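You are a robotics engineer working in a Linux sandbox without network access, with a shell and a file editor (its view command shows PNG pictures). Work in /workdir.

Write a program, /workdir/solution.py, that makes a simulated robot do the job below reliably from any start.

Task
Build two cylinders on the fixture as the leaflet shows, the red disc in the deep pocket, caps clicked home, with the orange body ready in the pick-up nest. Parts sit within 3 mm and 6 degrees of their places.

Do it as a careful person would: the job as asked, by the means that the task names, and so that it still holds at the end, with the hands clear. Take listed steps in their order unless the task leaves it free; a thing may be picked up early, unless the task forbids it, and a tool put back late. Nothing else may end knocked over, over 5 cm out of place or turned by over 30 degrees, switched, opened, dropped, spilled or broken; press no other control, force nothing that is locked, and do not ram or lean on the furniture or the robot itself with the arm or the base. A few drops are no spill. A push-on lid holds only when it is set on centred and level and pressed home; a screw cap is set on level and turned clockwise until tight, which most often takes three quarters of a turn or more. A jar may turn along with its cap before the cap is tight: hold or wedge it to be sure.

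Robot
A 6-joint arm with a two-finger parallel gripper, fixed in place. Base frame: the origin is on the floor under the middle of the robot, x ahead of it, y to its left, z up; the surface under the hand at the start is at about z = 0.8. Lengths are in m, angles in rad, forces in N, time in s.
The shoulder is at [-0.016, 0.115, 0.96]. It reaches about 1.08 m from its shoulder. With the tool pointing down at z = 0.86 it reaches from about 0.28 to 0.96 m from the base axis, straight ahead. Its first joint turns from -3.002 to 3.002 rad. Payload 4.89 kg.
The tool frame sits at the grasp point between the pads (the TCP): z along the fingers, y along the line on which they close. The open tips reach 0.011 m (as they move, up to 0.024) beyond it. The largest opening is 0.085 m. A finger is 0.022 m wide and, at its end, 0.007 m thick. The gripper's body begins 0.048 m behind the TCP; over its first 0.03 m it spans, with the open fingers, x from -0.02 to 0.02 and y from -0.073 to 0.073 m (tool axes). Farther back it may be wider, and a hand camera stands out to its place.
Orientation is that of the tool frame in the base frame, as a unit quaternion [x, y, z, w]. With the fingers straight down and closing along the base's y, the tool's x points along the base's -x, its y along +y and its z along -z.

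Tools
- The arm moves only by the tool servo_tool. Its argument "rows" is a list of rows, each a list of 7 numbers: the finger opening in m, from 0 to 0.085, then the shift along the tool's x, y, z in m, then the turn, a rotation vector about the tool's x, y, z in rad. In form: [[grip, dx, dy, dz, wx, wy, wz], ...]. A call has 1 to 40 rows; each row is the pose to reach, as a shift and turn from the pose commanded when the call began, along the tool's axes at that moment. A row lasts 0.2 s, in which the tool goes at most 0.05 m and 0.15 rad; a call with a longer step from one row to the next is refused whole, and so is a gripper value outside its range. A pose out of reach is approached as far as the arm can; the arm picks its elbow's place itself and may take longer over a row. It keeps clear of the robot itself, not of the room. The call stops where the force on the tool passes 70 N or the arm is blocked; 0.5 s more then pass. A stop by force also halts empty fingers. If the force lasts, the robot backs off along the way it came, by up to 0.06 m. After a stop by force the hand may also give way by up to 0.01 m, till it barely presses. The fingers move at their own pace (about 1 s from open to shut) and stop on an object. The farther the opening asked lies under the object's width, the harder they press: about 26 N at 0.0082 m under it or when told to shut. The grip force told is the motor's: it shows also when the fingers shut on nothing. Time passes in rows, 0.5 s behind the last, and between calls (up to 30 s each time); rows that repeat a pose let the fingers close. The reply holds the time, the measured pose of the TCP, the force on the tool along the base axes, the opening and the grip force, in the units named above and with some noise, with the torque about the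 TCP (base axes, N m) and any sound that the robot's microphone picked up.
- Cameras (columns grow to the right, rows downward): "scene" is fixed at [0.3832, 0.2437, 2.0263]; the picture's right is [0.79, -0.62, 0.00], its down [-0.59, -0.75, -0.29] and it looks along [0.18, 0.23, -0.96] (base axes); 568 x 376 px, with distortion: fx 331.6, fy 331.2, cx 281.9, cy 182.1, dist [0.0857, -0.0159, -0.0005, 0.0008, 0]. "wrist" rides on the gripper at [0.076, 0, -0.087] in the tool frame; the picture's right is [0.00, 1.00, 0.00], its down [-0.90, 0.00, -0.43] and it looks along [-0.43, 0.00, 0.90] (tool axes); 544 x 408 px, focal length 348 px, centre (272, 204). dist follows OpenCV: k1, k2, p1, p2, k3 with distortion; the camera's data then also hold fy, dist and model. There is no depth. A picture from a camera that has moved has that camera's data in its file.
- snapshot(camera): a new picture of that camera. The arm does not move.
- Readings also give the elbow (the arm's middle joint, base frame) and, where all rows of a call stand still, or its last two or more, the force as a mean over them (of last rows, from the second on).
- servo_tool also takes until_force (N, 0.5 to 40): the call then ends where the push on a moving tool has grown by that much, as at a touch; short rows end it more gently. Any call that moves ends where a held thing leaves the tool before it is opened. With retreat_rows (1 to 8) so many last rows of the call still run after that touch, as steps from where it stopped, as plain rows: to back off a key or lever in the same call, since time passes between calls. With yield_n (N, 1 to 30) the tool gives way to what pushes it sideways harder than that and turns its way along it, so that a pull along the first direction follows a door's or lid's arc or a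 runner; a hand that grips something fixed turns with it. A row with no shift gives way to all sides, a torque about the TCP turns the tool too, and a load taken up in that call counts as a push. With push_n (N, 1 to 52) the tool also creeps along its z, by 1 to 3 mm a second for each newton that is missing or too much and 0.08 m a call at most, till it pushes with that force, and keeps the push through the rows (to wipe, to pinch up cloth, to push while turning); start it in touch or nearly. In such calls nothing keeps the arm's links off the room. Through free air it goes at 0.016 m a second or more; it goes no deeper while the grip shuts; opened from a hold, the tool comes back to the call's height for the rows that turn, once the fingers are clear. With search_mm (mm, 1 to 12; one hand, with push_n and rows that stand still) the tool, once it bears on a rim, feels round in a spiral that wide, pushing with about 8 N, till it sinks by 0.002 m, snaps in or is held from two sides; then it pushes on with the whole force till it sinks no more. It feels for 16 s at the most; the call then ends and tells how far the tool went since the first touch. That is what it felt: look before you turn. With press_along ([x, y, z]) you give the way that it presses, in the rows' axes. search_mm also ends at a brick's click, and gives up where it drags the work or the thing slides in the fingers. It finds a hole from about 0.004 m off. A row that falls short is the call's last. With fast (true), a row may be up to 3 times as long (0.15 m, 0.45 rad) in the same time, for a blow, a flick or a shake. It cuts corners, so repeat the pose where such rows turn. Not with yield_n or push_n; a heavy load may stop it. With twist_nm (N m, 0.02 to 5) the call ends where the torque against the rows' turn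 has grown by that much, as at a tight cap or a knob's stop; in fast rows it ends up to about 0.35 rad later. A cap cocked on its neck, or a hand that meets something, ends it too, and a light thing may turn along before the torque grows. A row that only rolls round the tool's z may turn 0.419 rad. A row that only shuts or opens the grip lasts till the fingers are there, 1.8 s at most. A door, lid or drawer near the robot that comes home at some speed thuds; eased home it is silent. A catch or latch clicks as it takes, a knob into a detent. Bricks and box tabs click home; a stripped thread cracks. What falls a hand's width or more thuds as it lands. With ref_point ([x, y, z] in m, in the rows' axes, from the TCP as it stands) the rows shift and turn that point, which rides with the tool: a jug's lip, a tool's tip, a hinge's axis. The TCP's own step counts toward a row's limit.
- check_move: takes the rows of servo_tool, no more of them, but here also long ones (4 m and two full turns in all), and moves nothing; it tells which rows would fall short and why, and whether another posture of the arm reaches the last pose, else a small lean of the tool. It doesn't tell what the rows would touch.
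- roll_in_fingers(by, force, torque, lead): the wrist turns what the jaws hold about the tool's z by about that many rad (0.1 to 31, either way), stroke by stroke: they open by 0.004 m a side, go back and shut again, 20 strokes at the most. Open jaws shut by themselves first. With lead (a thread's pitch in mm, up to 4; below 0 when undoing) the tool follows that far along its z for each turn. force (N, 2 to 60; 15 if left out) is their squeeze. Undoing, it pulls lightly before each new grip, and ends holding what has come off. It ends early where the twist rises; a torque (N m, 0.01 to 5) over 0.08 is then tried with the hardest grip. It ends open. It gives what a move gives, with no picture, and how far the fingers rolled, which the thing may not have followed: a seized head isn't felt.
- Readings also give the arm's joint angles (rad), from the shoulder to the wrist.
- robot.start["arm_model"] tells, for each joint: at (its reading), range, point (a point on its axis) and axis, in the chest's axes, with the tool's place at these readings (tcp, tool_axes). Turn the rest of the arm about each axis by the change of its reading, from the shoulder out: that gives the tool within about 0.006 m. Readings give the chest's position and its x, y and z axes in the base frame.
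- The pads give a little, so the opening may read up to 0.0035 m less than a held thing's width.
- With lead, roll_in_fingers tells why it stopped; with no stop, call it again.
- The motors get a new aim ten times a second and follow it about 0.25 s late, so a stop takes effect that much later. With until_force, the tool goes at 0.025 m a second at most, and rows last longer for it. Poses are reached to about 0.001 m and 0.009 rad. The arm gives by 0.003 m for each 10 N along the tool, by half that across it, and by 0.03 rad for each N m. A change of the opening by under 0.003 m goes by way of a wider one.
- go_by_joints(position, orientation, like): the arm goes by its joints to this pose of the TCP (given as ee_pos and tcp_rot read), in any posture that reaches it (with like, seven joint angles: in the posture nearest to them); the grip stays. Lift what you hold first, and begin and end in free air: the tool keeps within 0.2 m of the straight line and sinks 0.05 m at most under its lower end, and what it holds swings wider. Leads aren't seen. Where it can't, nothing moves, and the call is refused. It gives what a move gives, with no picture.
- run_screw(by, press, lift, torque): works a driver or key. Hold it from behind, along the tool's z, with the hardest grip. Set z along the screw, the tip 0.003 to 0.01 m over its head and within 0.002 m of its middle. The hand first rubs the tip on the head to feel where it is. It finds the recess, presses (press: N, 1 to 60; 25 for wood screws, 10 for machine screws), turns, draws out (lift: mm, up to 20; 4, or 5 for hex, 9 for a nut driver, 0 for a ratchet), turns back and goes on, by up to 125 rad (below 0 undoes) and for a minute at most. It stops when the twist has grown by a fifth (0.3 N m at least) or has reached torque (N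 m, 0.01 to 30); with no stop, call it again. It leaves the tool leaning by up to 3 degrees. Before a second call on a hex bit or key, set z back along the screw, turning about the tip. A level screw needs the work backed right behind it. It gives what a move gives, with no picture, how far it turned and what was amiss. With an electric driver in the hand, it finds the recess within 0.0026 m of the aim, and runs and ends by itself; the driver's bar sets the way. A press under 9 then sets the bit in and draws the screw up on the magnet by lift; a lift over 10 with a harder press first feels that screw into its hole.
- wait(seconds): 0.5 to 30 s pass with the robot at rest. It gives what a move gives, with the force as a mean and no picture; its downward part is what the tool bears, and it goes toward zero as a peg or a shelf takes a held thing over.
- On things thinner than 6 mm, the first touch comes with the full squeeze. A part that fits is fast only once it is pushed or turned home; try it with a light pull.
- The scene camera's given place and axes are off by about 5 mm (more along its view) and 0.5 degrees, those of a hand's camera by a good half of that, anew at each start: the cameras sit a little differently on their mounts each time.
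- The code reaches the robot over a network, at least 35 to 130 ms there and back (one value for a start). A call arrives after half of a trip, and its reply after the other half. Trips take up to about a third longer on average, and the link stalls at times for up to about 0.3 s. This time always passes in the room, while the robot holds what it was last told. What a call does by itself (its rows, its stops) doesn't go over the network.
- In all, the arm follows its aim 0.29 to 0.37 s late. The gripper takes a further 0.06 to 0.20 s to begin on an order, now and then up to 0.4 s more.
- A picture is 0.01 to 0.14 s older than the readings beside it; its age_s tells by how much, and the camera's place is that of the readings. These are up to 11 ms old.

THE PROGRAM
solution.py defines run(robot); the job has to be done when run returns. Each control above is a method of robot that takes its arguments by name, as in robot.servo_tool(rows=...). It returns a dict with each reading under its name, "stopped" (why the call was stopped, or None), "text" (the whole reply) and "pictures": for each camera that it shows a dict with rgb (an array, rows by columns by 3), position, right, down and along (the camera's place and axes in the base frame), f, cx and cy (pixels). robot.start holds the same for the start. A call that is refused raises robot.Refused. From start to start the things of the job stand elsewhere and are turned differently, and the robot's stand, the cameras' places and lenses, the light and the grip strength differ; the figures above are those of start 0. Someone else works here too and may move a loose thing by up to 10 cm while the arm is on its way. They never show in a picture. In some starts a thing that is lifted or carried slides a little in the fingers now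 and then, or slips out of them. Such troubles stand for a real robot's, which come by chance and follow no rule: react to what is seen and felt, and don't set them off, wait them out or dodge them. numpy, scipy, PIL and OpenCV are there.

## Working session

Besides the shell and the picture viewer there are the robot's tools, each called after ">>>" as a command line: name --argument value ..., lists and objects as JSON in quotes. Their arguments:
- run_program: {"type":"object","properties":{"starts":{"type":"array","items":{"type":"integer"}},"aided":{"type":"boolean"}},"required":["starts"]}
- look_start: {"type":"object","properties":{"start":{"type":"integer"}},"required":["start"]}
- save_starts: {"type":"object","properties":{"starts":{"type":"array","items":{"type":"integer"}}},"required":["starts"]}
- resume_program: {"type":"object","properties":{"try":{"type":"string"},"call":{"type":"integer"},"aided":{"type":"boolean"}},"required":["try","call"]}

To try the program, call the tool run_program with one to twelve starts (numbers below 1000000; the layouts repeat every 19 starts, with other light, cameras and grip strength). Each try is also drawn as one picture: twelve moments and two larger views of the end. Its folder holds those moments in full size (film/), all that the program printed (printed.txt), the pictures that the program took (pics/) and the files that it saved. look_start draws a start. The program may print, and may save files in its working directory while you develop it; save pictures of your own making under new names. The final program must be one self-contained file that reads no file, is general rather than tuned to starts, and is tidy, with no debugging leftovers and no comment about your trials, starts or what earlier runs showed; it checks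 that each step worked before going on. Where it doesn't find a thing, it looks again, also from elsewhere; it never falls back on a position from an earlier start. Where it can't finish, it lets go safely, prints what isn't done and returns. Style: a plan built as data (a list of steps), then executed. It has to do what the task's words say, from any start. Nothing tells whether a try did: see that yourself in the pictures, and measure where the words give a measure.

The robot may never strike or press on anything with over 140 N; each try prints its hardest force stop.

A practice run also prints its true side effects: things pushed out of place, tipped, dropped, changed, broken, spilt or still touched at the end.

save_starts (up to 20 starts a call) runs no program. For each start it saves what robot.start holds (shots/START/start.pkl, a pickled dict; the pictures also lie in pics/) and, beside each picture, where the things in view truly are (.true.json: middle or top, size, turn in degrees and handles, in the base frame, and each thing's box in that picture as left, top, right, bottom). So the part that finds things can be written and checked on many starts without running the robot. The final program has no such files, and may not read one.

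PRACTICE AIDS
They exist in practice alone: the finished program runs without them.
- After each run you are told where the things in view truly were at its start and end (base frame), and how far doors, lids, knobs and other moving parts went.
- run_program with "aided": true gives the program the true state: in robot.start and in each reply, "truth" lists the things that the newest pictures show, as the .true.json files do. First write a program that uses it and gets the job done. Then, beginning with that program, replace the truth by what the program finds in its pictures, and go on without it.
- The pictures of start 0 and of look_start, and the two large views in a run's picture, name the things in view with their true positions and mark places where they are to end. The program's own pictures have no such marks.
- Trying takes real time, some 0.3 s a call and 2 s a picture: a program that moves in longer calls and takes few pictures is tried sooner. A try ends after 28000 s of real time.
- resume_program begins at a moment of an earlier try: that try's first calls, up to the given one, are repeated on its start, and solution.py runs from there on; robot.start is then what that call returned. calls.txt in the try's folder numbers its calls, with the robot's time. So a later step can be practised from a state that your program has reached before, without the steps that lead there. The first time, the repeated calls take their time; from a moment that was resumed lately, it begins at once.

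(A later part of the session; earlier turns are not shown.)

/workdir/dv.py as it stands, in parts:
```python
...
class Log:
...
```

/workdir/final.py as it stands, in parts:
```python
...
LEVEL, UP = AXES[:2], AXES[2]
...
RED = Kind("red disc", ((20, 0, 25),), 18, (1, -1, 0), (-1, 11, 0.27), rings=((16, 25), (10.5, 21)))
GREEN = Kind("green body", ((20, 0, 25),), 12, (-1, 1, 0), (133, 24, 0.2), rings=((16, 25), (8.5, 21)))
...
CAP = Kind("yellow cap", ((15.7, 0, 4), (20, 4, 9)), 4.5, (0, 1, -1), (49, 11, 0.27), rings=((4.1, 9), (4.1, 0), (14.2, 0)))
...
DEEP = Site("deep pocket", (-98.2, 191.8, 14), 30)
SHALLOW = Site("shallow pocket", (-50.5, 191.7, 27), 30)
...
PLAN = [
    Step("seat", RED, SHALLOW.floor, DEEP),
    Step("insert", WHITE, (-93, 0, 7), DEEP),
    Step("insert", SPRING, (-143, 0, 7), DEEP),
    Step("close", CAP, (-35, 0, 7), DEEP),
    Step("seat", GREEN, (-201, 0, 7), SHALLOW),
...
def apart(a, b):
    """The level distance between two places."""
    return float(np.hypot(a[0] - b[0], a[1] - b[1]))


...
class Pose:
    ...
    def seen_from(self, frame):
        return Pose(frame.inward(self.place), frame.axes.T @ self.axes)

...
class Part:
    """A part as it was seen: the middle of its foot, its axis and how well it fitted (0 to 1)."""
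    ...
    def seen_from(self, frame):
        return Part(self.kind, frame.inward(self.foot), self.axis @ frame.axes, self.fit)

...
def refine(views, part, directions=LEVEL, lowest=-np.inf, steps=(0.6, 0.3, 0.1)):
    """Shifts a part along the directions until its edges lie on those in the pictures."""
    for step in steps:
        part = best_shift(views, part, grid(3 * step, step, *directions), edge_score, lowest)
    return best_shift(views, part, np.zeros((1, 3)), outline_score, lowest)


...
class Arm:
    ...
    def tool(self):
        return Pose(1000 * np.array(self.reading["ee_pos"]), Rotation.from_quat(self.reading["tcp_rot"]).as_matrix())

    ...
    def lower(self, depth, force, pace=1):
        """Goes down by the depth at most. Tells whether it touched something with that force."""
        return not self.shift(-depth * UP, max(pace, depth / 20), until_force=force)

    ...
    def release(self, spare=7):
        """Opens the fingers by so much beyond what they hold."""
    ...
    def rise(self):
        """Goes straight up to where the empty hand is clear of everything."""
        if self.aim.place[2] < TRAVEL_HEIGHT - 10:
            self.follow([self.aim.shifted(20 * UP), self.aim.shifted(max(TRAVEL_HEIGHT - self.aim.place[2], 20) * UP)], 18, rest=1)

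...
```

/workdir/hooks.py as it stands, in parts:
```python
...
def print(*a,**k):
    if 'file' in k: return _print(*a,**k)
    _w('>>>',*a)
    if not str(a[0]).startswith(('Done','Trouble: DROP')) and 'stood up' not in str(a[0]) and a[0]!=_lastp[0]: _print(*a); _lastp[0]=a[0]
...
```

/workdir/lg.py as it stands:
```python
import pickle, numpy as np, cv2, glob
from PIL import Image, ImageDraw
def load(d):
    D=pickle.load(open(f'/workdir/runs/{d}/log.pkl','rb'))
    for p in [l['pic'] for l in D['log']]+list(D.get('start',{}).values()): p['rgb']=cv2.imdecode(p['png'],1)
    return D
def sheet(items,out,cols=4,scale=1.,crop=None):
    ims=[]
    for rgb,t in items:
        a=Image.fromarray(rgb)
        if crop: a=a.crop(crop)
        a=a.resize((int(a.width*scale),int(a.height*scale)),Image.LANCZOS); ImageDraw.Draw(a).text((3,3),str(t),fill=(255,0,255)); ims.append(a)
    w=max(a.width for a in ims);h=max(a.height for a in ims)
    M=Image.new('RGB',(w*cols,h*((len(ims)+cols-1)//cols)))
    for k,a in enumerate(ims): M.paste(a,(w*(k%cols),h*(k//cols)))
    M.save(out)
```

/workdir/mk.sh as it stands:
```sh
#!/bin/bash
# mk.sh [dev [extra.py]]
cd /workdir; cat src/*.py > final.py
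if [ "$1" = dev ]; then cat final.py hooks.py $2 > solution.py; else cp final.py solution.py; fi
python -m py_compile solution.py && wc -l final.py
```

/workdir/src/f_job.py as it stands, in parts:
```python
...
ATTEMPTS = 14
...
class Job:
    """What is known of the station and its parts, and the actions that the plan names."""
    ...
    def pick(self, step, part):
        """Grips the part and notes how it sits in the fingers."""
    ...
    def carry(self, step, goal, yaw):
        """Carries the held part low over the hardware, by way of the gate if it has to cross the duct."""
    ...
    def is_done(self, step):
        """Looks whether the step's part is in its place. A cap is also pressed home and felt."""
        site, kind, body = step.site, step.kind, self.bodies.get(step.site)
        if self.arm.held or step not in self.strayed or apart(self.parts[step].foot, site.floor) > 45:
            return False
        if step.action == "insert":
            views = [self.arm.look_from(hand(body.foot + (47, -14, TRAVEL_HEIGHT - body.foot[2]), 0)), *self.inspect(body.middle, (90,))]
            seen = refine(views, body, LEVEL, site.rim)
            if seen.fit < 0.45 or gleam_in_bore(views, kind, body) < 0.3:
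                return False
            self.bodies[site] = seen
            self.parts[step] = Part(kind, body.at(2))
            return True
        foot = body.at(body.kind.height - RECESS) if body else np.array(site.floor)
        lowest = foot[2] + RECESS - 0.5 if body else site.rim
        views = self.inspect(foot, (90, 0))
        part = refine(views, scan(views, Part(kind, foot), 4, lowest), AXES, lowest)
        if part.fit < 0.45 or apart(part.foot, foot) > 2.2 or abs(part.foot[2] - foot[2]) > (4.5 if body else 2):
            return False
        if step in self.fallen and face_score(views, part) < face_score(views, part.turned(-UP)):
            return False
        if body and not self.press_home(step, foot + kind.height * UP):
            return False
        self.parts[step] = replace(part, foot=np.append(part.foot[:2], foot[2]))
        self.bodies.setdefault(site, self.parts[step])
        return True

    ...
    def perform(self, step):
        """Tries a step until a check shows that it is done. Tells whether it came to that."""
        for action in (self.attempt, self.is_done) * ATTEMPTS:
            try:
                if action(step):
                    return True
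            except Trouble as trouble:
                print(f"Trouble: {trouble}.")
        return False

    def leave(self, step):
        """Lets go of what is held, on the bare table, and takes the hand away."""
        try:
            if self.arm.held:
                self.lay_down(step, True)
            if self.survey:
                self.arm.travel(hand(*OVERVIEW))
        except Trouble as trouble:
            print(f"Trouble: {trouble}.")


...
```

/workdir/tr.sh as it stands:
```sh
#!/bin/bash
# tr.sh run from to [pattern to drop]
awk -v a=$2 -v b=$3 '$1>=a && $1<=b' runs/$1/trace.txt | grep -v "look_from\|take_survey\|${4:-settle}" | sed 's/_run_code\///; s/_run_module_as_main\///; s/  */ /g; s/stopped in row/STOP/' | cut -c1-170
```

>>> run_program --starts '[100,101,102,103,104,105,106,107,108,109,110,111]' --aided true

```text
start 100: the program ran to its end; ended at 527 s after 293 calls; force stops 0; side effects: none; picture: runs/021_start100/film.png
truly, at the start (base frame, m): red disc part middle [0.824, 0.464, 0.839], turned -45.0 degrees; wide white piston middle [0.658, 0.359, 0.816], turned -45.0 degrees; copper spring middle [0.61, 0.383, 0.813], turned 40.0 degrees; green practice body middle [0.582, 0.435, 0.819], turned -45.0 degrees; narrow brass piston middle [0.79, 0.227, 0.816], turned -45.0 degrees; copper spring middle [0.803, 0.191, 0.813], turned 35.0 degrees; orange practice body middle [0.866, 0.151, 0.819], turned -45.0 degrees; yellow practice cap middle [0.699, 0.317, 0.811], turned -45.0 degrees; yellow practice cap middle [0.749, 0.268, 0.811], turned -45.0 degrees; upper coils middle [0.61, 0.383, 0.821], slid to 0.0 (shut 0.0, open 0.008); practice parts rail middle [0.724, 0.293, 0.803], turned -45.0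 degrees; spare end cap middle [0.409, 0.673, 0.807], turned -45.0 degrees; upper coils middle [0.803, 0.191, 0.821], slid to 0.0 (shut 0.0, open 0.008)
truly, at the end (base frame, m): red disc part middle [0.791, 0.498, 0.826], turned -44.0 degrees; green practice body middle [0.824, 0.462, 0.839], turned -45.0 degrees; orange practice body middle [0.715, 0.598, 0.842], turned -45.0 degrees; yellow practice cap middle [0.791, 0.498, 0.84], turned -45.0 degrees; yellow practice cap middle [0.824, 0.462, 0.853], turned 0.0 degrees; practice parts rail middle [0.724, 0.293, 0.803], turned -45.0 degrees; spring feeder slide middle [0.951, 0.35, 0.826], slid to 0.0 (shut 0.0, open 0.066); end cap middle [1.113, 0.443, 0.936], turned -45.0 degrees; end cap middle [1.113, 0.443, 0.927], turned -45.0 degrees
truly, parts that move: upper coils slides from 0 (shut) to 8 (open) mm: 0 at the start, 0 to 2.6 on the way, 2.5 at the end; spring feeder slide slides from 0 (shut) to 66 (open) mm: 0 at the start, 0 to 0 on the way, 0 at the end; clamp knob turns from 0 (shut) to 180 (open) degrees: 0 at the start, 0 to 0 on the way, 0 at the end; height probe slides from 0 (shut) to 64 (open) mm: 0 at the start, 0 to 0 on the way, 0 at the end; slotted stop bar slides from 0 (shut) to 40 (open) mm: 0 at the start, 0 to 0 on the way, 0 at the end
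The job is done.

start 101: the program ran to its end; ended at 536 s after 292 calls; force stops 0; side effects: none; picture: runs/021_start101/film.png
truly, at the start (base frame, m): red disc part middle [0.824, 0.393, 0.839], turned -45.0 degrees; wide white piston middle [0.658, 0.288, 0.816], turned -45.0 degrees; green practice body middle [0.582, 0.364, 0.819], turned -45.0 degrees; narrow brass piston middle [0.79, 0.157, 0.816], turned -45.0 degrees; copper spring middle [0.815, 0.128, 0.813], turned -57.0 degrees; orange practice body middle [0.866, 0.08, 0.819], turned -45.0 degrees; yellow practice cap middle [0.699, 0.247, 0.811], turned -45.0 degrees; yellow practice cap middle [0.749, 0.198, 0.811], turned -45.0 degrees
truly, at the end (base frame, m): red disc part middle [0.791, 0.428, 0.826], turned -46.0 degrees; green practice body middle [0.825, 0.394, 0.839], turned -45.0 degrees; orange practice body middle [0.716, 0.528, 0.842], turned -45.0 degrees; yellow practice cap middle [0.791, 0.428, 0.84], turned -45.0 degrees; yellow practice cap middle [0.825, 0.394, 0.853], turned 0.0 degrees; practice parts rail middle [0.724, 0.222, 0.803], turned -45.0 degrees; upper coils middle [0.959, 0.272, 0.929], slid to 0.0 (shut 0.0, open 0.008); spring feeder slide middle [0.951, 0.28, 0.826], slid to 0.0 (shut 0.0, open 0.066)
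truly, parts that move: upper coils slides from 0 (shut) to 8 (open) mm: 0 at the start, 0 to 2.6 on the way, 0 at the end; spring feeder slide slides from 0 (shut) to 66 (open) mm: 0 at the start, 0 to 0 on the way, 0 at the end; clamp knob turns from 0 (shut) to 180 (open) degrees: 0 at the start, 0 to 0 on the way, 0 at the end; cap pusher slides from 0 (shut) to 83 (open) mm: 0 at the start, 0 to 0 on the way, 0 at the end; height probe slides from 0 (shut) to 64 (open) mm: 0 at the start, 0 to 0 on the way, 0 at the end; slotted stop bar slides from 0 (shut) to 40 (open) mm: 0 at the start, 0 to 0 on the way, 0 at the end
The job is done.

start 102: the program ran to its end; ended at 957 s after 500 calls; force stops 0; side effects: none; picture: runs/021_start102/film.png
truly, at the start (base frame, m): red disc part middle [0.789, 0.499, 0.839], turned -45.0 degrees; wide white piston middle [0.623, 0.394, 0.816], turned -45.0 degrees; green practice body middle [0.546, 0.47, 0.819], turned -45.0 degrees; narrow brass piston middle [0.766, 0.254, 0.816], turned 126.0 degrees; copper spring middle [0.79, 0.227, 0.813], turned -45.0 degrees; orange practice body middle [0.831, 0.186, 0.819], turned -45.0 degrees; yellow practice cap middle [0.664, 0.353, 0.811], turned -45.0 degrees; yellow practice cap middle [0.713, 0.304, 0.811], turned -45.0 degrees
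truly, at the end (base frame, m): red disc part middle [0.755, 0.533, 0.826], turned -45.0 degrees; green practice body middle [0.789, 0.5, 0.839], turned -67.0 degrees; orange practice body middle [0.679, 0.632, 0.842], turned -45.0 degrees; yellow practice cap middle [0.755, 0.533, 0.84], turned -45.0 degrees; yellow practice cap middle [0.789, 0.5, 0.853], turned -45.0 degrees; practice parts rail middle [0.689, 0.328, 0.803], turned -45.0 degrees; upper coils middle [0.924, 0.378, 0.929], slid to 0.0 (shut 0.0, open 0.008); spring feeder slide middle [0.915, 0.386, 0.826], slid to 0.0 (shut 0.0, open 0.066); end cap middle [1.077, 0.478, 0.936], turned -45.0 degrees
truly, parts that move: upper coils slides from 0 (shut) to 8 (open) mm: 0 at the start, 0 to 2.6 on the way, 0 at the end; spring feeder slide slides from 0 (shut) to 66 (open) mm: 0 at the start, 0 to 0 on the way, 0 at the end; clamp knob turns from 0 (shut) to 180 (open) degrees: 0 at the start, 0 to 0 on the way, 0 at the end; height probe slides from 0 (shut) to 64 (open) mm: 0 at the start, 0 to 0 on the way, 0 at the end; slotted stop bar slides from 0 (shut) to 40 (open) mm: 0 at the start, 0 to 0 on the way, 0 at the end
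Trouble: the copper spring slipped out of the fingers.
Trouble: the green body slipped out of the fingers.
Trouble: the copper spring slipped out of the fingers.
Trouble: the fingers didn't close on the yellow cap as expected.
Trouble: the yellow cap slipped out of the fingers.
The job is done.

start 103: the program ran to its end; ended at 829 s after 427 calls; force stops 0; side effects: none; picture: runs/021_start103/film.png
truly, at the start (base frame, m): red disc part middle [0.647, 0.499, 0.839], turned -45.0 degrees; wide white piston middle [0.47, 0.393, 0.816], turned -83.0 degrees; green practice body middle [0.405, 0.47, 0.819], turned -45.0 degrees; narrow brass piston middle [0.613, 0.262, 0.816], turned -45.0 degrees; copper spring middle [0.648, 0.227, 0.813], turned -45.0 degrees; orange practice body middle [0.689, 0.186, 0.819], turned -45.0 degrees; yellow practice cap middle [0.523, 0.353, 0.811], turned -45.0 degrees; yellow practice cap middle [0.572, 0.303, 0.811], turned -45.0 degrees; upper coils middle [0.648, 0.227, 0.821], slid to 0.0 (shut 0.0, open 0.008)
truly, at the end (base frame, m): red disc part middle [0.614, 0.533, 0.826], turned -46.0 degrees; green practice body middle [0.648, 0.499, 0.839], turned -179.0 degrees; orange practice body middle [0.538, 0.633, 0.842], turned -46.0 degrees; yellow practice cap middle [0.614, 0.533, 0.84], turned -45.0 degrees; yellow practice cap middle [0.648, 0.499, 0.853], turned 0.0 degrees; practice parts rail middle [0.547, 0.328, 0.803], turned -45.0 degrees; spring feeder slide middle [0.774, 0.386, 0.826], slid to 0.0 (shut 0.0, open 0.066); end cap middle [0.936, 0.478, 0.936], turned -45.0 degrees
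truly, parts that move: upper coils slides from 0 (shut) to 8 (open) mm: 0 at the start, 0 to 0 on the way, 0 at the end; spring feeder slide slides from 0 (shut) to 66 (open) mm: 0 at the start, 0 to 0 on the way, 0 at the end; clamp knob turns from 0 (shut) to 180 (open) degrees: 0 at the start, 0 to 0 on the way, 0 at the end; slotted stop bar slides from 0 (shut) to 40 (open) mm: 0 at the start, 0 to 0 on the way, 0 at the end; cap pusher slides from 0 (shut) to 83 (open) mm: 0 at the start, 0 to 0 on the way, 0 at the end; height probe slides from 0 (shut) to 64 (open) mm: 0 at the start, 0 to 0 on the way, 0 at the end
Trouble: the green body slipped out of the fingers.
Trouble: the fingers didn't close on the green body as expected.
The orange body has slid in the fingers.
The job is done.

start 104: the program ran to its end; ended at 557 s after 312 calls; force stops 0; side effects: none; picture: runs/021_start104/film.png
truly, at the start (base frame, m): red disc part middle [0.824, 0.393, 0.839], turned -45.0 degrees; wide white piston middle [0.658, 0.288, 0.816], turned -45.0 degrees; green practice body middle [0.582, 0.364, 0.819], turned -45.0 degrees; narrow brass piston middle [0.79, 0.157, 0.816], turned -45.0 degrees; orange practice body middle [0.866, 0.08, 0.819], turned -45.0 degrees; yellow practice cap middle [0.699, 0.247, 0.811], turned -45.0 degrees; yellow practice cap middle [0.749, 0.198, 0.811], turned -45.0 degrees
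truly, at the end (base frame, m): red disc part middle [0.791, 0.427, 0.826], turned -46.0 degrees; green practice body middle [0.825, 0.392, 0.839], turned -29.0 degrees; orange practice body middle [0.715, 0.527, 0.842], turned -45.0 degrees; yellow practice cap middle [0.791, 0.427, 0.84], turned -45.0 degrees; yellow practice cap middle [0.825, 0.392, 0.853], turned 0.0 degrees; practice parts rail middle [0.724, 0.222, 0.803], turned -45.0 degrees; upper coils middle [0.959, 0.272, 0.929], slid to 0.0 (shut 0.0, open 0.008); coil spring middle [0.959, 0.272, 0.921], turned -45.0 degrees; spring feeder slide middle [0.951, 0.28, 0.826], slid to 0.0 (shut 0.0, open 0.066); end cap middle [1.113, 0.372, 0.936], turned -45.0 degrees; end cap middle [1.113, 0.372, 0.927], turned -45.0 degrees; end cap middle [1.113, 0.372, 0.918], turned -45.0 degrees; end cap middle [1.113, 0.372, 0.91], turned -45.0 degrees
truly, parts that move: spring feeder slide slides from 0 (shut) to 66 (open) mm: 0 at the start, 0 to 0 on the way, 0 at the end; upper coils slides from 0 (shut) to 8 (open) mm: 0 at the start, 0 to 0 on the way, 0 at the end; clamp knob turns from 0 (shut) to 180 (open) degrees: 0 at the start, 0 to 0 on the way, 0 at the end; slotted stop bar slides from 0 (shut) to 40 (open) mm: 0 at the start, 0 to 0 on the way, 0 at the end; cap pusher slides from 0 (shut) to 83 (open) mm: 0 at the start, 0 to 0 on the way, 0 at the end
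The job is done.

start 105: the program ran to its end; ended at 565 s after 304 calls; force stops 0; side effects: none; picture: runs/021_start105/film.png
truly, at the start (base frame, m): red disc part middle [0.753, 0.534, 0.839], turned -45.0 degrees; wide white piston middle [0.588, 0.429, 0.816], turned -45.0 degrees; copper spring middle [0.552, 0.465, 0.813], turned -45.0 degrees; green practice body middle [0.511, 0.506, 0.819], turned -45.0 degrees; orange practice body middle [0.795, 0.221, 0.819], turned -45.0 degrees; yellow practice cap middle [0.629, 0.388, 0.811], turned -45.0 degrees; yellow practice cap middle [0.678, 0.339, 0.811], turned -45.0 degrees; upper coils middle [0.552, 0.465, 0.821], slid to 0.0 (shut 0.0, open 0.008)
truly, at the end (base frame, m): red disc part middle [0.721, 0.568, 0.826], turned -44.0 degrees; green practice body middle [0.754, 0.534, 0.839], turned -45.0 degrees; orange practice body middle [0.645, 0.668, 0.842], turned -45.0 degrees; yellow practice cap middle [0.721, 0.568, 0.84], turned -45.0 degrees; yellow practice cap middle [0.754, 0.534, 0.853], turned 0.0 degrees; practice parts rail middle [0.653, 0.363, 0.803], turned -45.0 degrees; spring feeder slide middle [0.88, 0.421, 0.826], slid to 0.0 (shut 0.0, open 0.066); end cap middle [1.042, 0.513, 0.936], turned -45.0 degrees
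truly, parts that move: upper coils slides from 0 (shut) to 8 (open) mm: 0 at the start, 0 to 0 on the way, 0 at the end; spring feeder slide slides from 0 (shut) to 66 (open) mm: 0 at the start, 0 to 0 on the way, 0 at the end; clamp knob turns from 0 (shut) to 180 (open) degrees: 0 at the start, 0 to 0 on the way, 0 at the end; slotted stop bar slides from 0 (shut) to 40 (open) mm: 0 at the start, 0 to 0 on the way, 0 at the end; cap pusher slides from 0 (shut) to 83 (open) mm: 0 at the start, 0 to 0 on the way, 0 at the end; height probe slides from 0 (shut) to 64 (open) mm: 0 at the start, 0 to 0 on the way, 0 at the end
The job is done.

start 106: the program ran to its end; ended at 747 s after 388 calls; force stops 0; side effects: none; picture: runs/021_start106/film.png
truly, at the start (base frame, m): red disc part middle [0.718, 0.428, 0.839], turned -45.0 degrees; wide white piston middle [0.552, 0.323, 0.816], turned -45.0 degrees; copper spring middle [0.525, 0.344, 0.813], turned 108.0 degrees; green practice body middle [0.476, 0.4, 0.819], turned -45.0 degrees; narrow brass piston middle [0.684, 0.192, 0.816], turned -45.0 degrees; copper spring middle [0.719, 0.156, 0.813], turned -45.0 degrees; orange practice body middle [0.76, 0.115, 0.819], turned -45.0 degrees; yellow practice cap middle [0.593, 0.282, 0.811], turned -45.0 degrees; yellow practice cap middle [0.643, 0.233, 0.811], turned -45.0 degrees; upper coils middle [0.525, 0.344, 0.821], slid to 0.0 (shut 0.0, open 0.008); practice parts rail middle [0.618, 0.257, 0.803], turned -45.0 degrees; upper coils middle [0.719, 0.156, 0.821], slid to 0.0 (shut 0.0, open 0.008)
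truly, at the end (base frame, m): red disc part middle [0.685, 0.463, 0.826], turned -45.0 degrees; green practice body middle [0.719, 0.428, 0.839], turned 28.0 degrees; orange practice body middle [0.61, 0.562, 0.842], turned -45.0 degrees; yellow practice cap middle [0.685, 0.463, 0.84], turned -45.0 degrees; yellow practice cap middle [0.719, 0.428, 0.853], turned 0.0 degrees; practice parts rail middle [0.618, 0.257, 0.803], turned -45.0 degrees; upper coils middle [0.853, 0.307, 0.929], slid to 0.0 (shut 0.0, open 0.008); spring feeder slide middle [0.845, 0.315, 0.826], slid to 0.0 (shut 0.0, open 0.066)
truly, parts that move: upper coils slides from 0 (shut) to 8 (open) mm: 0 at the start, 0 to 2.7 on the way, 0 at the end; spring feeder slide slides from 0 (shut) to 66 (open) mm: 0 at the start, 0 to 0 on the way, 0 at the end; slotted stop bar slides from 0 (shut) to 40 (open) mm: 0 at the start, 0 to 0 on the way, 0 at the end; clamp knob turns from 0 (shut) to 180 (open) degrees: 0 at the start, 0 to 0 on the way, 0 at the end; cap pusher slides from 0 (shut) to 83 (open) mm: 0 at the start, 0 to 0 on the way, 0 at the end; height probe slides from 0 (shut) to 64 (open) mm: 0 at the start, 0 to 0 on the way, 0 at the end
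Trouble: the copper spring is no longer under the hand.
The copper spring isn't where it was.
Trouble: the green body slipped out of the fingers.
Trouble: the fingers didn't close on the green body as expected.
The job is done.

start 107: the program ran to its end; ended at 596 s after 329 calls; force stops 0; side effects: none; picture: runs/021_start107/film.png
truly, at the start (base frame, m): red disc part middle [0.754, 0.392, 0.839], turned -44.0 degrees; wide white piston middle [0.574, 0.29, 0.816], turned -153.0 degrees; copper spring middle [0.552, 0.323, 0.813], turned -45.0 degrees; green practice body middle [0.511, 0.364, 0.819], turned -45.0 degrees; narrow brass piston middle [0.739, 0.158, 0.816], turned -5.0 degrees; copper spring middle [0.754, 0.121, 0.813], turned -45.0 degrees; orange practice body middle [0.795, 0.08, 0.819], turned -45.0 degrees; yellow practice cap middle [0.629, 0.247, 0.811], turned -45.0 degrees; yellow practice cap middle [0.678, 0.197, 0.811], turned -45.0 degrees; spare end cap middle [0.338, 0.602, 0.807], turned -45.0 degrees; spare end cap middle [0.303, 0.638, 0.807], turned -45.0 degrees; wide-bore cylinder body middle [0.256, 0.687, 0.815], turned 127.0 degrees; upper coils middle [0.379, 0.627, 0.817], slid to 0.0 (shut 0.0, open 0.008); upper coils middle [0.366, 0.648, 0.817], slid to 0.0 (shut 0.0, open 0.008); upper coils middle [0.347, 0.664, 0.817], slid to 0.0 (shut 0.0, open 0.008); coil spring middle [0.379, 0.627, 0.809], turned 121.0 degrees
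truly, at the end (base frame, m): red disc part middle [0.721, 0.427, 0.826], turned -44.0 degrees; green practice body middle [0.754, 0.393, 0.839], turned -29.0 degrees; orange practice body middle [0.645, 0.527, 0.842], turned -43.0 degrees; yellow practice cap middle [0.721, 0.427, 0.84], turned -45.0 degrees; yellow practice cap middle [0.754, 0.393, 0.853], turned 0.0 degrees; practice parts rail middle [0.653, 0.222, 0.803], turned -45.0 degrees; upper coils middle [0.888, 0.271, 0.929], slid to 0.0 (shut 0.0, open 0.008); spring feeder slide middle [0.88, 0.28, 0.826], slid to 0.0 (shut 0.0, open 0.066); end cap middle [1.042, 0.372, 0.936], turned -45.0 degrees
truly, parts that move: upper coils slides from 0 (shut) to 8 (open) mm: 0 at the start, 0 to 2.6 on the way, 0 at the end; spring feeder slide slides from 0 (shut) to 66 (open) mm: 0 at the start, 0 to 0 on the way, 0 at the end; clamp knob turns from 0 (shut) to 180 (open) degrees: 0 at the start, 0 to 0 on the way, 0 at the end; height probe slides from 0 (shut) to 64 (open) mm: 0 at the start, 0 to 0 on the way, 0 at the end; slotted stop bar slides from 0 (shut) to 40 (open) mm: 0 at the start, 0 to 0 on the way, 0 at the end
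Trouble: the orange body slipped out of the fingers.
The job is done.

start 108: the program ran to its end; ended at 611 s after 350 calls; force stops 0; side effects: none; picture: runs/021_start108/film.png
truly, at the start (base frame, m): red disc part middle [0.824, 0.393, 0.839], turned -45.0 degrees; wide white piston middle [0.647, 0.297, 0.816], turned 116.0 degrees; green practice body middle [0.582, 0.364, 0.819], turned -45.0 degrees; narrow brass piston middle [0.79, 0.157, 0.816], turned -45.0 degrees; orange practice body middle [0.866, 0.08, 0.819], turned -45.0 degrees; yellow practice cap middle [0.699, 0.247, 0.811], turned -45.0 degrees; yellow practice cap middle [0.749, 0.198, 0.811], turned -45.0 degrees
truly, at the end (base frame, m): red disc part middle [0.791, 0.427, 0.826], turned -45.0 degrees; green practice body middle [0.824, 0.393, 0.839], turned -45.0 degrees; orange practice body middle [0.714, 0.528, 0.842], turned -45.0 degrees; yellow practice cap middle [0.791, 0.427, 0.84], turned -45.0 degrees; yellow practice cap middle [0.824, 0.393, 0.853], turned 0.0 degrees; practice parts rail middle [0.724, 0.222, 0.803], turned -45.0 degrees; spring feeder slide middle [0.951, 0.28, 0.826], slid to 0.0 (shut 0.0, open 0.066); end cap middle [1.113, 0.372, 0.936], turned -45.0 degrees
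truly, parts that move: spring feeder slide slides from 0 (shut) to 66 (open) mm: 0 at the start, 0 to 0 on the way, 0 at the end; upper coils slides from 0 (shut) to 8 (open) mm: 0 at the start, 0 to 0 on the way, 0 at the end; clamp knob turns from 0 (shut) to 180 (open) degrees: 0 at the start, 0 to 0 on the way, 0 at the end; slotted stop bar slides from 0 (shut) to 40 (open) mm: 0 at the start, 0 to 0 on the way, 0 at the end; cap pusher slides from 0 (shut) to 83 (open) mm: 0 at the start, 0 to 0 on the way, 0 at the end; height probe slides from 0 (shut) to 64 (open) mm: 0 at the start, 0 to 0 on the way, 0 at the end
The job is done.

start 109: the program ran to its end; ended at 558 s after 307 calls; force stops 0; side effects: none; picture: runs/021_start109/film.png
truly, at the start (base frame, m): red disc part middle [0.718, 0.428, 0.839], turned -45.0 degrees; wide white piston middle [0.552, 0.323, 0.816], turned -45.0 degrees; green practice body middle [0.476, 0.4, 0.819], turned -45.0 degrees; narrow brass piston middle [0.694, 0.188, 0.816], turned 179.0 degrees; copper spring middle [0.719, 0.157, 0.813], turned -45.0 degrees; orange practice body middle [0.76, 0.116, 0.819], turned -45.0 degrees; yellow practice cap middle [0.593, 0.282, 0.811], turned -45.0 degrees; yellow practice cap middle [0.637, 0.24, 0.811], turned -70.0 degrees; upper coils middle [0.719, 0.157, 0.821], slid to 0.0 (shut 0.0, open 0.008); practice parts rail middle [0.618, 0.258, 0.803], turned -45.0 degrees
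truly, at the end (base frame, m): red disc part middle [0.685, 0.462, 0.826], turned -45.0 degrees; green practice body middle [0.719, 0.429, 0.839], turned -45.0 degrees; orange practice body middle [0.61, 0.564, 0.842], turned 109.0 degrees; yellow practice cap middle [0.685, 0.462, 0.84], turned -45.0 degrees; yellow practice cap middle [0.719, 0.429, 0.853], turned -102.0 degrees; practice parts rail middle [0.618, 0.258, 0.803], turned -45.0 degrees; spring feeder slide middle [0.844, 0.315, 0.826], slid to 0.0 (shut 0.0, open 0.066); end cap middle [1.007, 0.408, 0.936], turned -45.0 degrees
truly, parts that move: upper coils slides from 0 (shut) to 8 (open) mm: 0 at the start, 0 to 0 on the way, 0 at the end; spring feeder slide slides from 0 (shut) to 66 (open) mm: 0 at the start, 0 to 0 on the way, 0 at the end; slotted stop bar slides from 0 (shut) to 40 (open) mm: 0 at the start, 0 to 0 on the way, 0 at the end; clamp knob turns from 0 (shut) to 180 (open) degrees: 0 at the start, 0 to 0 on the way, 0 at the end; cap pusher slides from 0 (shut) to 83 (open) mm: 0 at the start, 0 to 0 on the way, 0 at the end; height probe slides from 0 (shut) to 64 (open) mm: 0 at the start, 0 to 0 on the way, 0 at the end
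Trouble: the orange body slipped out of the fingers.
The job is done.

start 110: the program ran to its end; ended at 494 s after 267 calls; force stops 0; side effects: none; picture: runs/021_start110/film.png
truly, at the start (base frame, m): red disc part middle [0.683, 0.393, 0.839], turned -45.0 degrees; wide white piston middle [0.517, 0.288, 0.816], turned -45.0 degrees; copper spring middle [0.482, 0.323, 0.813], turned -45.0 degrees; green practice body middle [0.441, 0.364, 0.819], turned -45.0 degrees; narrow brass piston middle [0.648, 0.156, 0.816], turned -45.0 degrees; orange practice body middle [0.725, 0.08, 0.819], turned -45.0 degrees; yellow practice cap middle [0.558, 0.247, 0.811], turned -45.0 degrees; yellow practice cap middle [0.607, 0.197, 0.811], turned -45.0 degrees; upper coils middle [0.482, 0.323, 0.821], slid to 0.0 (shut 0.0, open 0.008); upper coils middle [0.309, 0.627, 0.817], slid to 0.0 (shut 0.0, open 0.008); spare end cap middle [0.267, 0.602, 0.807], turned -45.0 degrees; coil spring middle [0.309, 0.627, 0.809], turned 121.0 degrees; upper coils middle [0.295, 0.648, 0.817], slid to 0.0 (shut 0.0, open 0.008); coil spring middle [0.295, 0.648, 0.809], turned -128.0 degrees; practice parts rail middle [0.583, 0.222, 0.803], turned -45.0 degrees; spare end cap middle [0.232, 0.638, 0.807], turned -45.0 degrees
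truly, at the end (base frame, m): red disc part middle [0.65, 0.427, 0.826], turned -45.0 degrees; green practice body middle [0.684, 0.393, 0.839], turned -45.0 degrees; orange practice body middle [0.575, 0.527, 0.842], turned -45.0 degrees; yellow practice cap middle [0.65, 0.427, 0.84], turned -45.0 degrees; yellow practice cap middle [0.684, 0.393, 0.853], turned 0.0 degrees; practice parts rail middle [0.583, 0.222, 0.803], turned -45.0 degrees; spring feeder slide middle [0.809, 0.28, 0.826], slid to 0.0 (shut 0.0, open 0.066); end cap middle [0.972, 0.372, 0.936], turned -45.0 degrees
truly, parts that move: upper coils slides from 0 (shut) to 8 (open) mm: 0 at the start, 0 to 0 on the way, 0 at the end; spring feeder slide slides from 0 (shut) to 66 (open) mm: 0 at the start, 0 to 0 on the way, 0 at the end; clamp knob turns from 0 (shut) to 180 (open) degrees: 0 at the start, 0 to 0 on the way, 0 at the end; slotted stop bar slides from 0 (shut) to 40 (open) mm: 0 at the start, 0 to 0 on the way, 0 at the end; cap pusher slides from 0 (shut) to 83 (open) mm: 0 at the start, 0 to 0 on the way, 0 at the end; height probe slides from 0 (shut) to 64 (open) mm: 0 at the start, 0 to 0 on the way, 0 at the end
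The job is done.

start 111: the program ran to its end; ended at 525 s after 280 calls; force stops 0; side effects: none; picture: runs/021_start111/film.png
truly, at the start (base frame, m): red disc part middle [0.683, 0.463, 0.839], turned -44.0 degrees; wide white piston middle [0.513, 0.363, 0.816], turned -45.0 degrees; copper spring middle [0.478, 0.398, 0.813], turned -45.0 degrees; green practice body middle [0.437, 0.439, 0.819], turned -45.0 degrees; narrow brass piston middle [0.644, 0.231, 0.816], turned -45.0 degrees; orange practice body middle [0.72, 0.154, 0.819], turned -45.0 degrees; yellow practice cap middle [0.554, 0.322, 0.811], turned -45.0 degrees; yellow practice cap middle [0.603, 0.272, 0.811], turned -45.0 degrees; spare end cap middle [0.267, 0.673, 0.807], turned -45.0 degrees; spare end cap middle [0.232, 0.709, 0.807], turned -45.0 degrees; upper coils middle [0.478, 0.398, 0.821], slid to 0.0 (shut 0.0, open 0.008); upper coils middle [0.309, 0.698, 0.817], slid to 0.0 (shut 0.0, open 0.008); coil spring middle [0.309, 0.698, 0.809], turned 121.0 degrees; upper coils middle [0.295, 0.719, 0.817], slid to 0.0 (shut 0.0, open 0.008); coil spring middle [0.295, 0.719, 0.809], turned -128.0 degrees; wide-bore cylinder body middle [0.185, 0.758, 0.815], turned 127.0 degrees
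truly, at the end (base frame, m): red disc part middle [0.65, 0.498, 0.826], turned -44.0 degrees; green practice body middle [0.683, 0.464, 0.839], turned -30.0 degrees; orange practice body middle [0.574, 0.598, 0.842], turned -45.0 degrees; yellow practice cap middle [0.65, 0.498, 0.84], turned -45.0 degrees; yellow practice cap middle [0.683, 0.464, 0.853], turned 0.0 degrees; practice parts rail middle [0.578, 0.297, 0.803], turned -45.0 degrees; upper coils middle [0.818, 0.342, 0.929], slid to 0.0 (shut 0.0, open 0.008); spring feeder slide middle [0.809, 0.35, 0.826], slid to 0.0 (shut 0.0, open 0.066); end cap middle [0.972, 0.443, 0.936], turned -45.0 degrees; end cap middle [0.972, 0.443, 0.927], turned -45.0 degrees
truly, parts that move: upper coils slides from 0 (shut) to 8 (open) mm: 0 at the start, 0 to 2.6 on the way, 0 at the end; spring feeder slide slides from 0 (shut) to 66 (open) mm: 0 at the start, 0 to 0 on the way, 0 at the end; clamp knob turns from 0 (shut) to 180 (open) degrees: 0 at the start, 0 to 0 on the way, 0 at the end; height probe slides from 0 (shut) to 64 (open) mm: 0 at the start, 0 to 0 on the way, 0 at the end; slotted stop bar slides from 0 (shut) to 40 (open) mm: 0 at the start, 0 to 0 on the way, 0 at the end
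The job is done.
```

View /workdir/runs/021_start102/film.png

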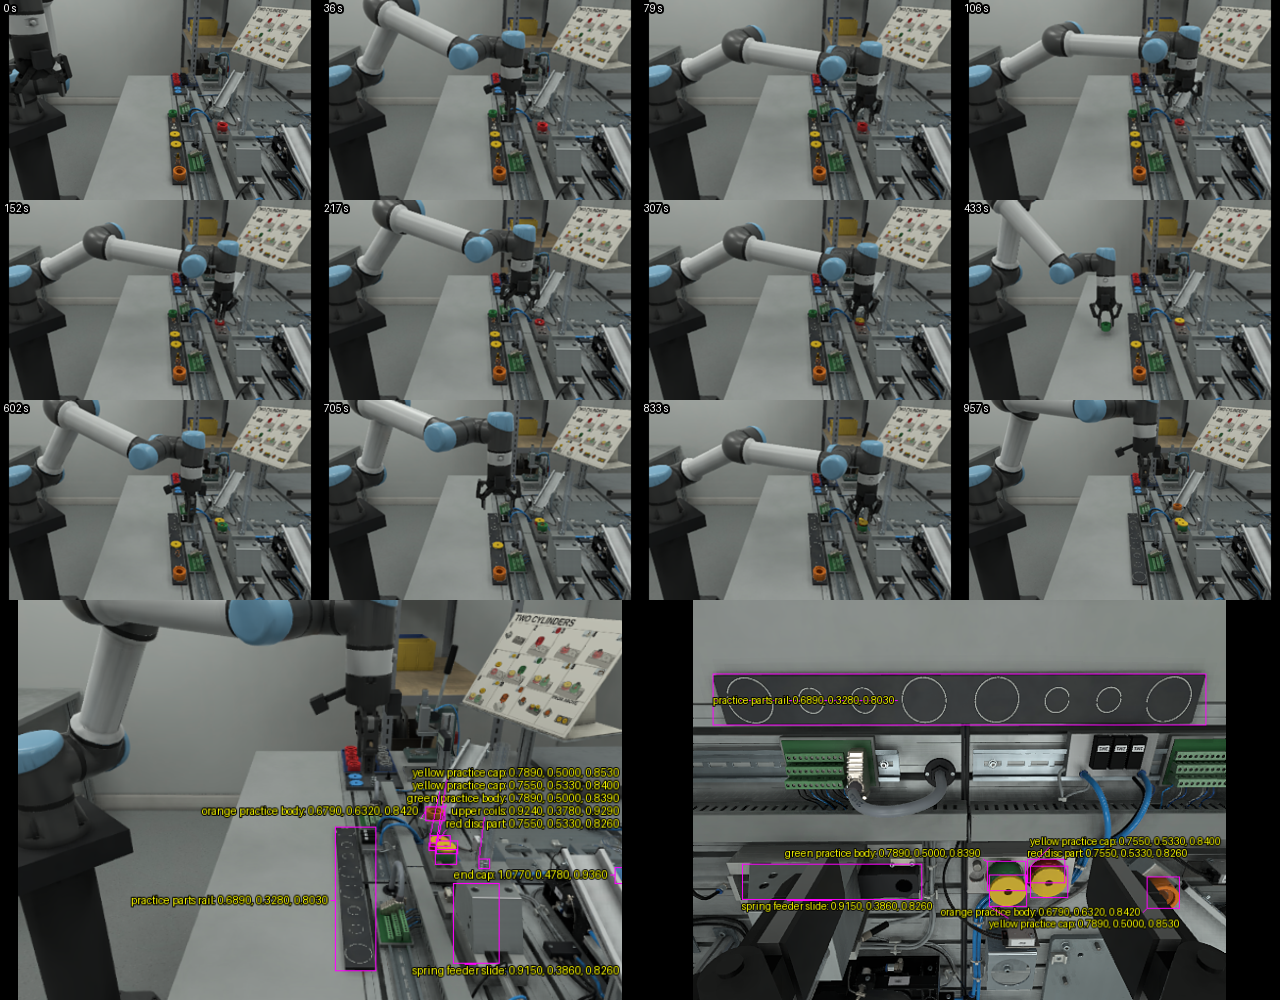

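```bash
cd /workdir; for r in 102 103 106; do n=$(grep "didn't close" runs/021_start$r/trace.txt | head -1 | cut -d' ' -f1); ./tr.sh 021_start$r $((n-12)) $((n)) "settle\|travel/_go\|look ex\|look clu\|likely\|fit_any\|examine ->" | cut -c1-150; echo; done; grep -h gleam runs/021*/trace.txt | awk '{print $4}' | sort -n | tr '\n' ' '
```

```text
358 refine <yellow [34.4, -0.2, 6.5] ax fit 0.97>
358 locate -> <yellow [34.4, -0.2, 7.0] ax fit 0.97> 
358 plan_grasp -> <grasp [34.4 -0.2 34. ] [-45. 0.] op 52 w 40 sure True cost -1.1> 
359 pick/travel/go t 679.2 [35.4 -0.5 43.7] [-44.8 -0.2] F [0.3 0. 0. ] w 52.4 
364 look pick/confirm [34.3 -0.5 44.8] | yellow p [34.4 -0.3 11.1] t0
365 reach_down/lower/shift t 686.6 [35.1 0.9 34.9] [-44.8 -0.2] F [ 0.3 0.1 -0.3] w 52.4 
367 pick/grip t 690.8 [33.8 -0.3 39.4] [-44.8 -0.2] F [-2.5 0.2 8.6] w 0.1 
368 pick/grip t 693.5 [33.7 -0.5 38.8] [-44.8 -0.2] F [-0.2 0.2 0.5] w 52.2 
368 >>> Trouble: the fingers didn't close on the yellow cap as expected.

186 locate -> <green [-194.5, -82.62, 24.75] ax [0.0, 0.0, -1.0] fit 0.93> (3s)
186 >>> The green body has fallen over and is stood up again.
186 plan_grasp -> <grasp [-204.5 -82.6 25.5] [ 0. -40.] op 52 w 40 sure True cost 2.6> (3s)
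187 pick/travel/go t 337.0 [-202.8 -83.6 124.4] [ 56.4 -27.6] F [ 0. -0.3 0.8] w 52.3 
188 pick/travel/go t 340.8 [-205.2 -81.9 55.3] [ -0. -39.8] F [ 0.1 0.5 -0.2] w 52.3 
193 look pick/confirm [-204.4 -82.5 55.5]
194 reach_down/lower/shift t 349.3 [-204.9 -82.4 26.6] [ 0. -39.8] F [-0.1 -0.1 -0.1] w 52.3 
195 pick/grip t 351.6 [-204.9 -82.4 26.6] [ 0. -39.8] F [-0.1 -0. 0.3] w 0.1 
196 pick/grip t 354.0 [-204.9 -82.4 26.6] [ 0. -39.8] F [-0. -0.1 -0. ] w 52.2 
196 >>> Trouble: the fingers didn't close on the green body as expected.

201 locate -> <green [-47.74, 43.83, 6.09] ax [0.01, -0.29, 0.96] fit 0.94> (4s)
201 >>> The green body has fallen over and is stood up again.
201 plan_grasp -> <grasp [-47.6 40.2 35.2] [-60. 0.] op 55 w 40 sure True cost -3.0> 
202 pick/travel/go t 376.9 [-47.9 38.4 123.7] [28.9 0.1] F [ 0.1 -0.1 -0.6] w 55.2 
203 pick/travel/go t 381.3 [-47.8 36.5 64.1] [-60.3 -0.1] F [ 0.1 0.2 -0.2] w 55.2 
206 look pick/confirm [-47.3 40.7 63.9] | green pr [-47.2 40.6 18.6] t17
207 reach_down/lower/shift t 387.2 [-47.1 41. 34.3] [-60.3 -0.1] F [ 0.1 -0.1 0.2] w 55.2 
210 pick/grip t 391.7 [-47.4 39.9 35.8] [-60.3 -0.2] F [-0.2 -0.4 1.6] w 42.0 
211 pick/grip t 393.6 [-47.5 39.8 35.3] [-60.3 -0.2] F [-0.1 -0.2 0.2] w 55.6 
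211 >>> Trouble: the fingers didn't close on the green body as expected.

0.48 0.50 0.51 0.51 0.51 0.51 0.52 0.53 0.53 0.53 0.54 0.54 0.55 0.55 0.56 0.56 0.56 0.56 0.58 0.58 0.58 0.59 0.59 0.59 0.66 0.69 0.69 0.70 0.72 0.72 0.73 0.73 0.73 0.73 0.74 0.74 0.74 0.75 0.75 0.76 0.76 0.76 0.76 0.77 0.77 0.79 0.79 0.83 
```

```bash
cd /workdir; ./tr.sh 021_start102 366 440 "travel/_go\|look clu\|likely\|fit_any" | cut -c1-150 | grep -v "travel/go" | head -40;  awk '$1>=364 && $1<=367' runs/021_start102/trace.txt | cut -c1-170
```

```text
366 reach_down/settle/shift t 688.0 [34.1 -0.4 34.8] [-44.8 -0.2] F [ 0. 0.1 -0.2] w 52.4 
367 pick/grip t 690.8 [33.8 -0.3 39.4] [-44.8 -0.2] F [-2.5 0.2 8.6] w 0.1 
368 pick/grip t 693.5 [33.7 -0.5 38.8] [-44.8 -0.2] F [-0.2 0.2 0.5] w 52.2 
368 >>> Trouble: the fingers didn't close on the yellow cap as expected.
391 refine <yellow [40.19, 6.56, 6.48] ax fit 0.92>
391 examine -> <yellow [40.19, 6.56, 6.48] ax fit 0.92> (4s)
391 locate -> <yellow [40.19, 6.56, 6.48] ax fit 0.92> (4s)
391 plan_grasp -> <grasp [40.2 6.6 33.5] [45. 0.] op 52 w 40 sure True cost -1.1> 
393 pick/settle/shift t 749.1 [39.3 6.4 55.2] [44.9 -0.2] F [ 0.1 -0.2 -0.2] w 51.9 
394 look pick/confirm [39.3 6.4 55.2] | yellow p [40.8 6.1 11.1] t0
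395 reach_down/lower/shift t 752.0 [41.8 5.8 31.8] [44.9 -0.2] F [-0. 0. -0.2] w 51.9 
396 reach_down/settle/shift t 753.3 [40.7 6.7 32.9] [44.9 -0.2] F [ 0.2 -0.1 0.3] w 51.9 
397 pick/grip t 755.3 [40.9 6.7 33.8] [44.9 -0.2] F [-0.1 0.1 0.3] w 39.5 
398 bring/carry/shift t 757.4 [39. 5.4 89.2] [44.9 -0.2] foot [38.6 4.9 61.9] F [-0.3 0. -0. ] w 39.5 
399 bring/carry/go t 759.9 [-54.2 64.7 88.4] [28.2 -0. ] F [ 0.5 -0.6 0.1] w 0.1 STOP 10: the held th 
399 >>> Trouble: the yellow cap slipped out of the fingers.
421 refine <yellow [-27.76, 6.04, 6.76] ax fit 0.92>
421 examine -> <yellow [-27.76, 6.04, 6.76] ax fit 0.92> (4s)
421 locate -> <yellow [-27.76, 6.04, 6.76] ax fit 0.92> (4s)
421 plan_grasp -> <grasp [-27.8 6. 33.8] [0. 0.] op 52 w 40 sure True cost -1.1> 
424 pick/settle/shift t 814.8 [-26.4 5.6 44.1] [ 0.4 -0. ] F [-0.1 -0.2 -0.4] w 51.9 
425 pick/settle/shift t 816.2 [-27.7 6.4 44.2] [ 0.4 -0. ] F [0.2 0. 0.2] w 51.9 
426 look pick/confirm [-27.7 6.4 44.2] | yellow p [-27.1 6.2 11.1] t0
427 reach_down/lower/shift t 818.2 [-29.6 5.5 33.8] [ 0.4 -0. ] F [ 0.1 0.3 -0.1] w 51.9 
428 reach_down/settle/shift t 819.6 [-27.6 5.6 33.7] [ 0.4 -0. ] F [ 0.2 -0.4 -0.1] w 51.9 
429 pick/grip t 821.7 [-27.6 5.6 33.8] [ 0.4 -0. ] F [0.2 0. 0.1] w 40.1 
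430 bring/carry/shift t 823.9 [-27.2 6.3 88.2] [ 0.4 -0. ] foot [-27.4 6.3 61.2] F [-0.1 -0. 0.1] w 40.1 
431 bring/carry/go t 827.7 [-52.1 189.9 87.7] [ 0.4 -0. ] foot [-52.3 189.9 60.7] F [-0.2 0.1 0.3] w 40.1 
432 look close/bring/sight_held [-52.1 189.9 87.7] | yellow p [-50.9 190.1 66.1] t2 inhand [-1.3 0.2 21.6] | copper s [-50.9 191.5 38.1] t0 inhand [-1
433 close/bring/go t 829.5 [-51.9 190.8 88.3] [ 0.4 -0. ] foot [-52. 190.7 61.3] F [0.1 0.1 0. ] w 40.1 
434 bring/settle/shift t 830.8 [-50.7 190.9 88.2] [ 0.4 -0. ] foot [-50.9 190.9 61.2] F [-0.2 0.3 0.1] w 40.1 
435 enter/lower/shift t 832.8 [-49.4 191.1 83. ] [ 0.4 -0. ] foot [-49.6 191.1 56. ] F [-0. 0.1 0.1] w 40.1 
436 enter/settle/shift t 834.1 [-50.1 191.1 82.9] [ 0.4 -0. ] foot [-50.3 191.1 55.9] F [-0.1 -0.3 -0.1] w 40.1 
437 enter/settle/shift t 835.4 [-50.3 190.9 82.3] [ 0.4 -0. ] foot [-50.5 190.9 55.3] F [0.1 0.1 0.1] w 40.1 
438 enter/settle/shift t 836.8 [-50.3 190.9 82.3] [ 0.4 -0. ] foot [-50.5 190.9 55.3] F [ 0. -0.2 -0.2] w 40.1 
439 enter/settle/shift t 838.1 [-50.1 190.8 83.2] [ 0.4 -0. ] foot [-50.3 190.8 56.2] F [-0.2 0.1 -0.1] w 40.1 
440 enter/settle/shift t 839.5 [-49.9 191.8 82.1] [ 0.4 -0. ] foot [-50.1 191.8 55.1] F [ 0.1 -0.3 0.1] w 40.1 
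364 look _run_code/pick/confirm [34.3 -0.5 44.8] | yellow p [34.4 -0.3 11.1] t0
365 reach_down/lower/shift t 686.6 [35.1  0.9 34.9] [-44.8  -0.2]  F [ 0.3  0.1 -0.3] w 52.4  
366 reach_down/settle/shift t 688.0 [34.1 -0.4 34.8] [-44.8  -0.2]  F [ 0.   0.1 -0.2] w 52.4  
367 _run_code/pick/grip t 690.8 [33.8 -0.3 39.4] [-44.8  -0.2]  F [-2.5  0.2  8.6] w 0.1  
```

```bash
cd /workdir; cat > t43.py <<'E'
exec(open('dv.py').read())
import os,re
for run in [r for r in sorted(os.listdir('runs')) if r[:3] in sys.argv[1:]]:
    L=Log(run); tr=open(f'runs/{run}/trace.txt').read(); out=[]
    ns=[l['n'] for l in L.L if 'is_done/inspect' in l['tag']]
    pairs=[(a,b) for a,b in zip(ns,ns[1:]) if b-a<=3]
    for a,b in pairs:
        vs=[L[a],L[b]]; pl=vs[0].tool.seen_from(L.frame).place
        if pl[0]<-150: continue
        for K,site in ((RED,DEEP),(GREEN,SHALLOW)):
            there=any(k is K and apart(c,site.floor)<4 for v in vs for k,c,t in v.truth); cap=any(k is CAP and apart(c,site.floor)<4 for v in vs for k,c,t in v.truth)
            if apart(pl,site.floor)>10 and there: continue
            out.append(f"{K.name[0]}{'+' if there else '-'}{'c' if cap else ''} {refine(vs,Part(K,np.array(site.floor,float)),LEVEL,site.rim).fit:.2f}")
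    print(run,*out)
E
timeout 400 python t43.py 021
```

```text
021_start100 r+ 0.95 g- 0.00 r+c 0.00 g- 0.00 g+ 0.93 g+c 0.00
021_start101 r+ 0.97 g- 0.00 r+c 0.00 g- 0.00 g+ 0.95 g+c 0.00
021_start102 r+ 0.95 g- 0.00 r+c 0.00 g- 0.00 g+ 0.98 g+c 0.00
021_start103 r+ 0.98 g- 0.00 r+c 0.00 g- 0.00 g+ 0.95 g+c 0.00
021_start104 r+ 0.96 g- 0.00 r+c 0.00 g- 0.00 g+ 0.95 g+c 0.00
021_start105 r+ 0.98 g- 0.00 r+c 0.00 g- 0.00 g+ 0.98 g+c 0.00
021_start106 r+ 0.94 g- 0.00 r+c -0.01 g- 0.00 g+ 0.93 g+c 0.00
021_start107 r+ 0.96 g- 0.00 r+c 0.00 g- 0.00 g+ 0.89 g+c 0.00
021_start108 r+ 0.97 g- 0.00 r+c 0.00 g- 0.00 g+ 0.94 g+c 0.00
021_start109 r+ 0.99 g- 0.00 r+c -0.00 g- 0.00 g+ 0.96 g+c 0.01
021_start110 r+ 0.96 g- 0.00 r+c 0.00 g- 0.00 g+ 0.92 g+c 0.00
021_start111 r+ 0.97 g- 0.00 r+c -0.00 g- 0.00 g+ 0.96 g+c 0.00
```

```bash
cd /workdir; python - <<'E'
def sub(f,a,b,n=1):
    s=open(f).read(); assert s.count(a)==n,(f,a,s.count(a)); open(f,'w').write(s.replace(a,b))
sub('src/f_job.py','''            seen = refine(views, body, LEVEL, site.rim)
            if seen.fit < 0.45 or''','''            seen = refine(views, body, LEVEL, site.rim)
            if seen.fit < 0.2:
                self.start_over(step)
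                return self.is_done(step)
            if seen.fit < 0.45 or''')
sub('src/f_job.py','''        for action in (self.attempt, self.is_done) * ATTEMPTS:
''','''        for action in (self.is_done, *(self.attempt, self.is_done) * ATTEMPTS):
''')
sub('src/f_job.py','''    def leave(self, step):''','''    def start_over(self, step):
        """Goes through the earlier steps at this step's site again, since the body has left its pocket."""
        name = self.bodies.pop(step.site).kind.name
        print(f"The {name} has left the {step.site.name}.")
        if not all(self.perform(other) for other in PLAN[:PLAN.index(step)] if other.site is step.site):
            raise RuntimeError(f"the {name} couldn't be put back")

    def leave(self, step):''')
E
cat > knock.py <<'E'

# practice only: take the body out of its pocket behind the job's back
_pf3=Job.perform; _did=set(); _rng=np.random.default_rng(); _pick={DEEP:PLAN[int(_rng.integers(1,3))],SHALLOW:PLAN[int(_rng.integers(5,7))]}
def _perform3(s,step):
    if _pick.get(step.site) is step and step not in _did:
        _did.add(step); seat=[o for o in PLAN if o.site is step.site][0]; keep=dict(s.parts); b=s.bodies[step.site]
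        s.parts={k:v for k,v in s.parts.items() if k.site is not step.site or k is seat or k not in s.strayed}
        s.pick(seat,b); goal=(-70,-70,0) if step.site is SHALLOW else (-55,0,0)
        s.carry(seat,(-60,-80),0); s.arm.lower(80,4,3); s.arm.release(); s.arm.rise(); s.parts=keep; print('moved body before',step)
    return _pf3(s,step)
Job.perform=_perform3
E
./mk.sh dev knock.py
```

```text
1406 final.py
```

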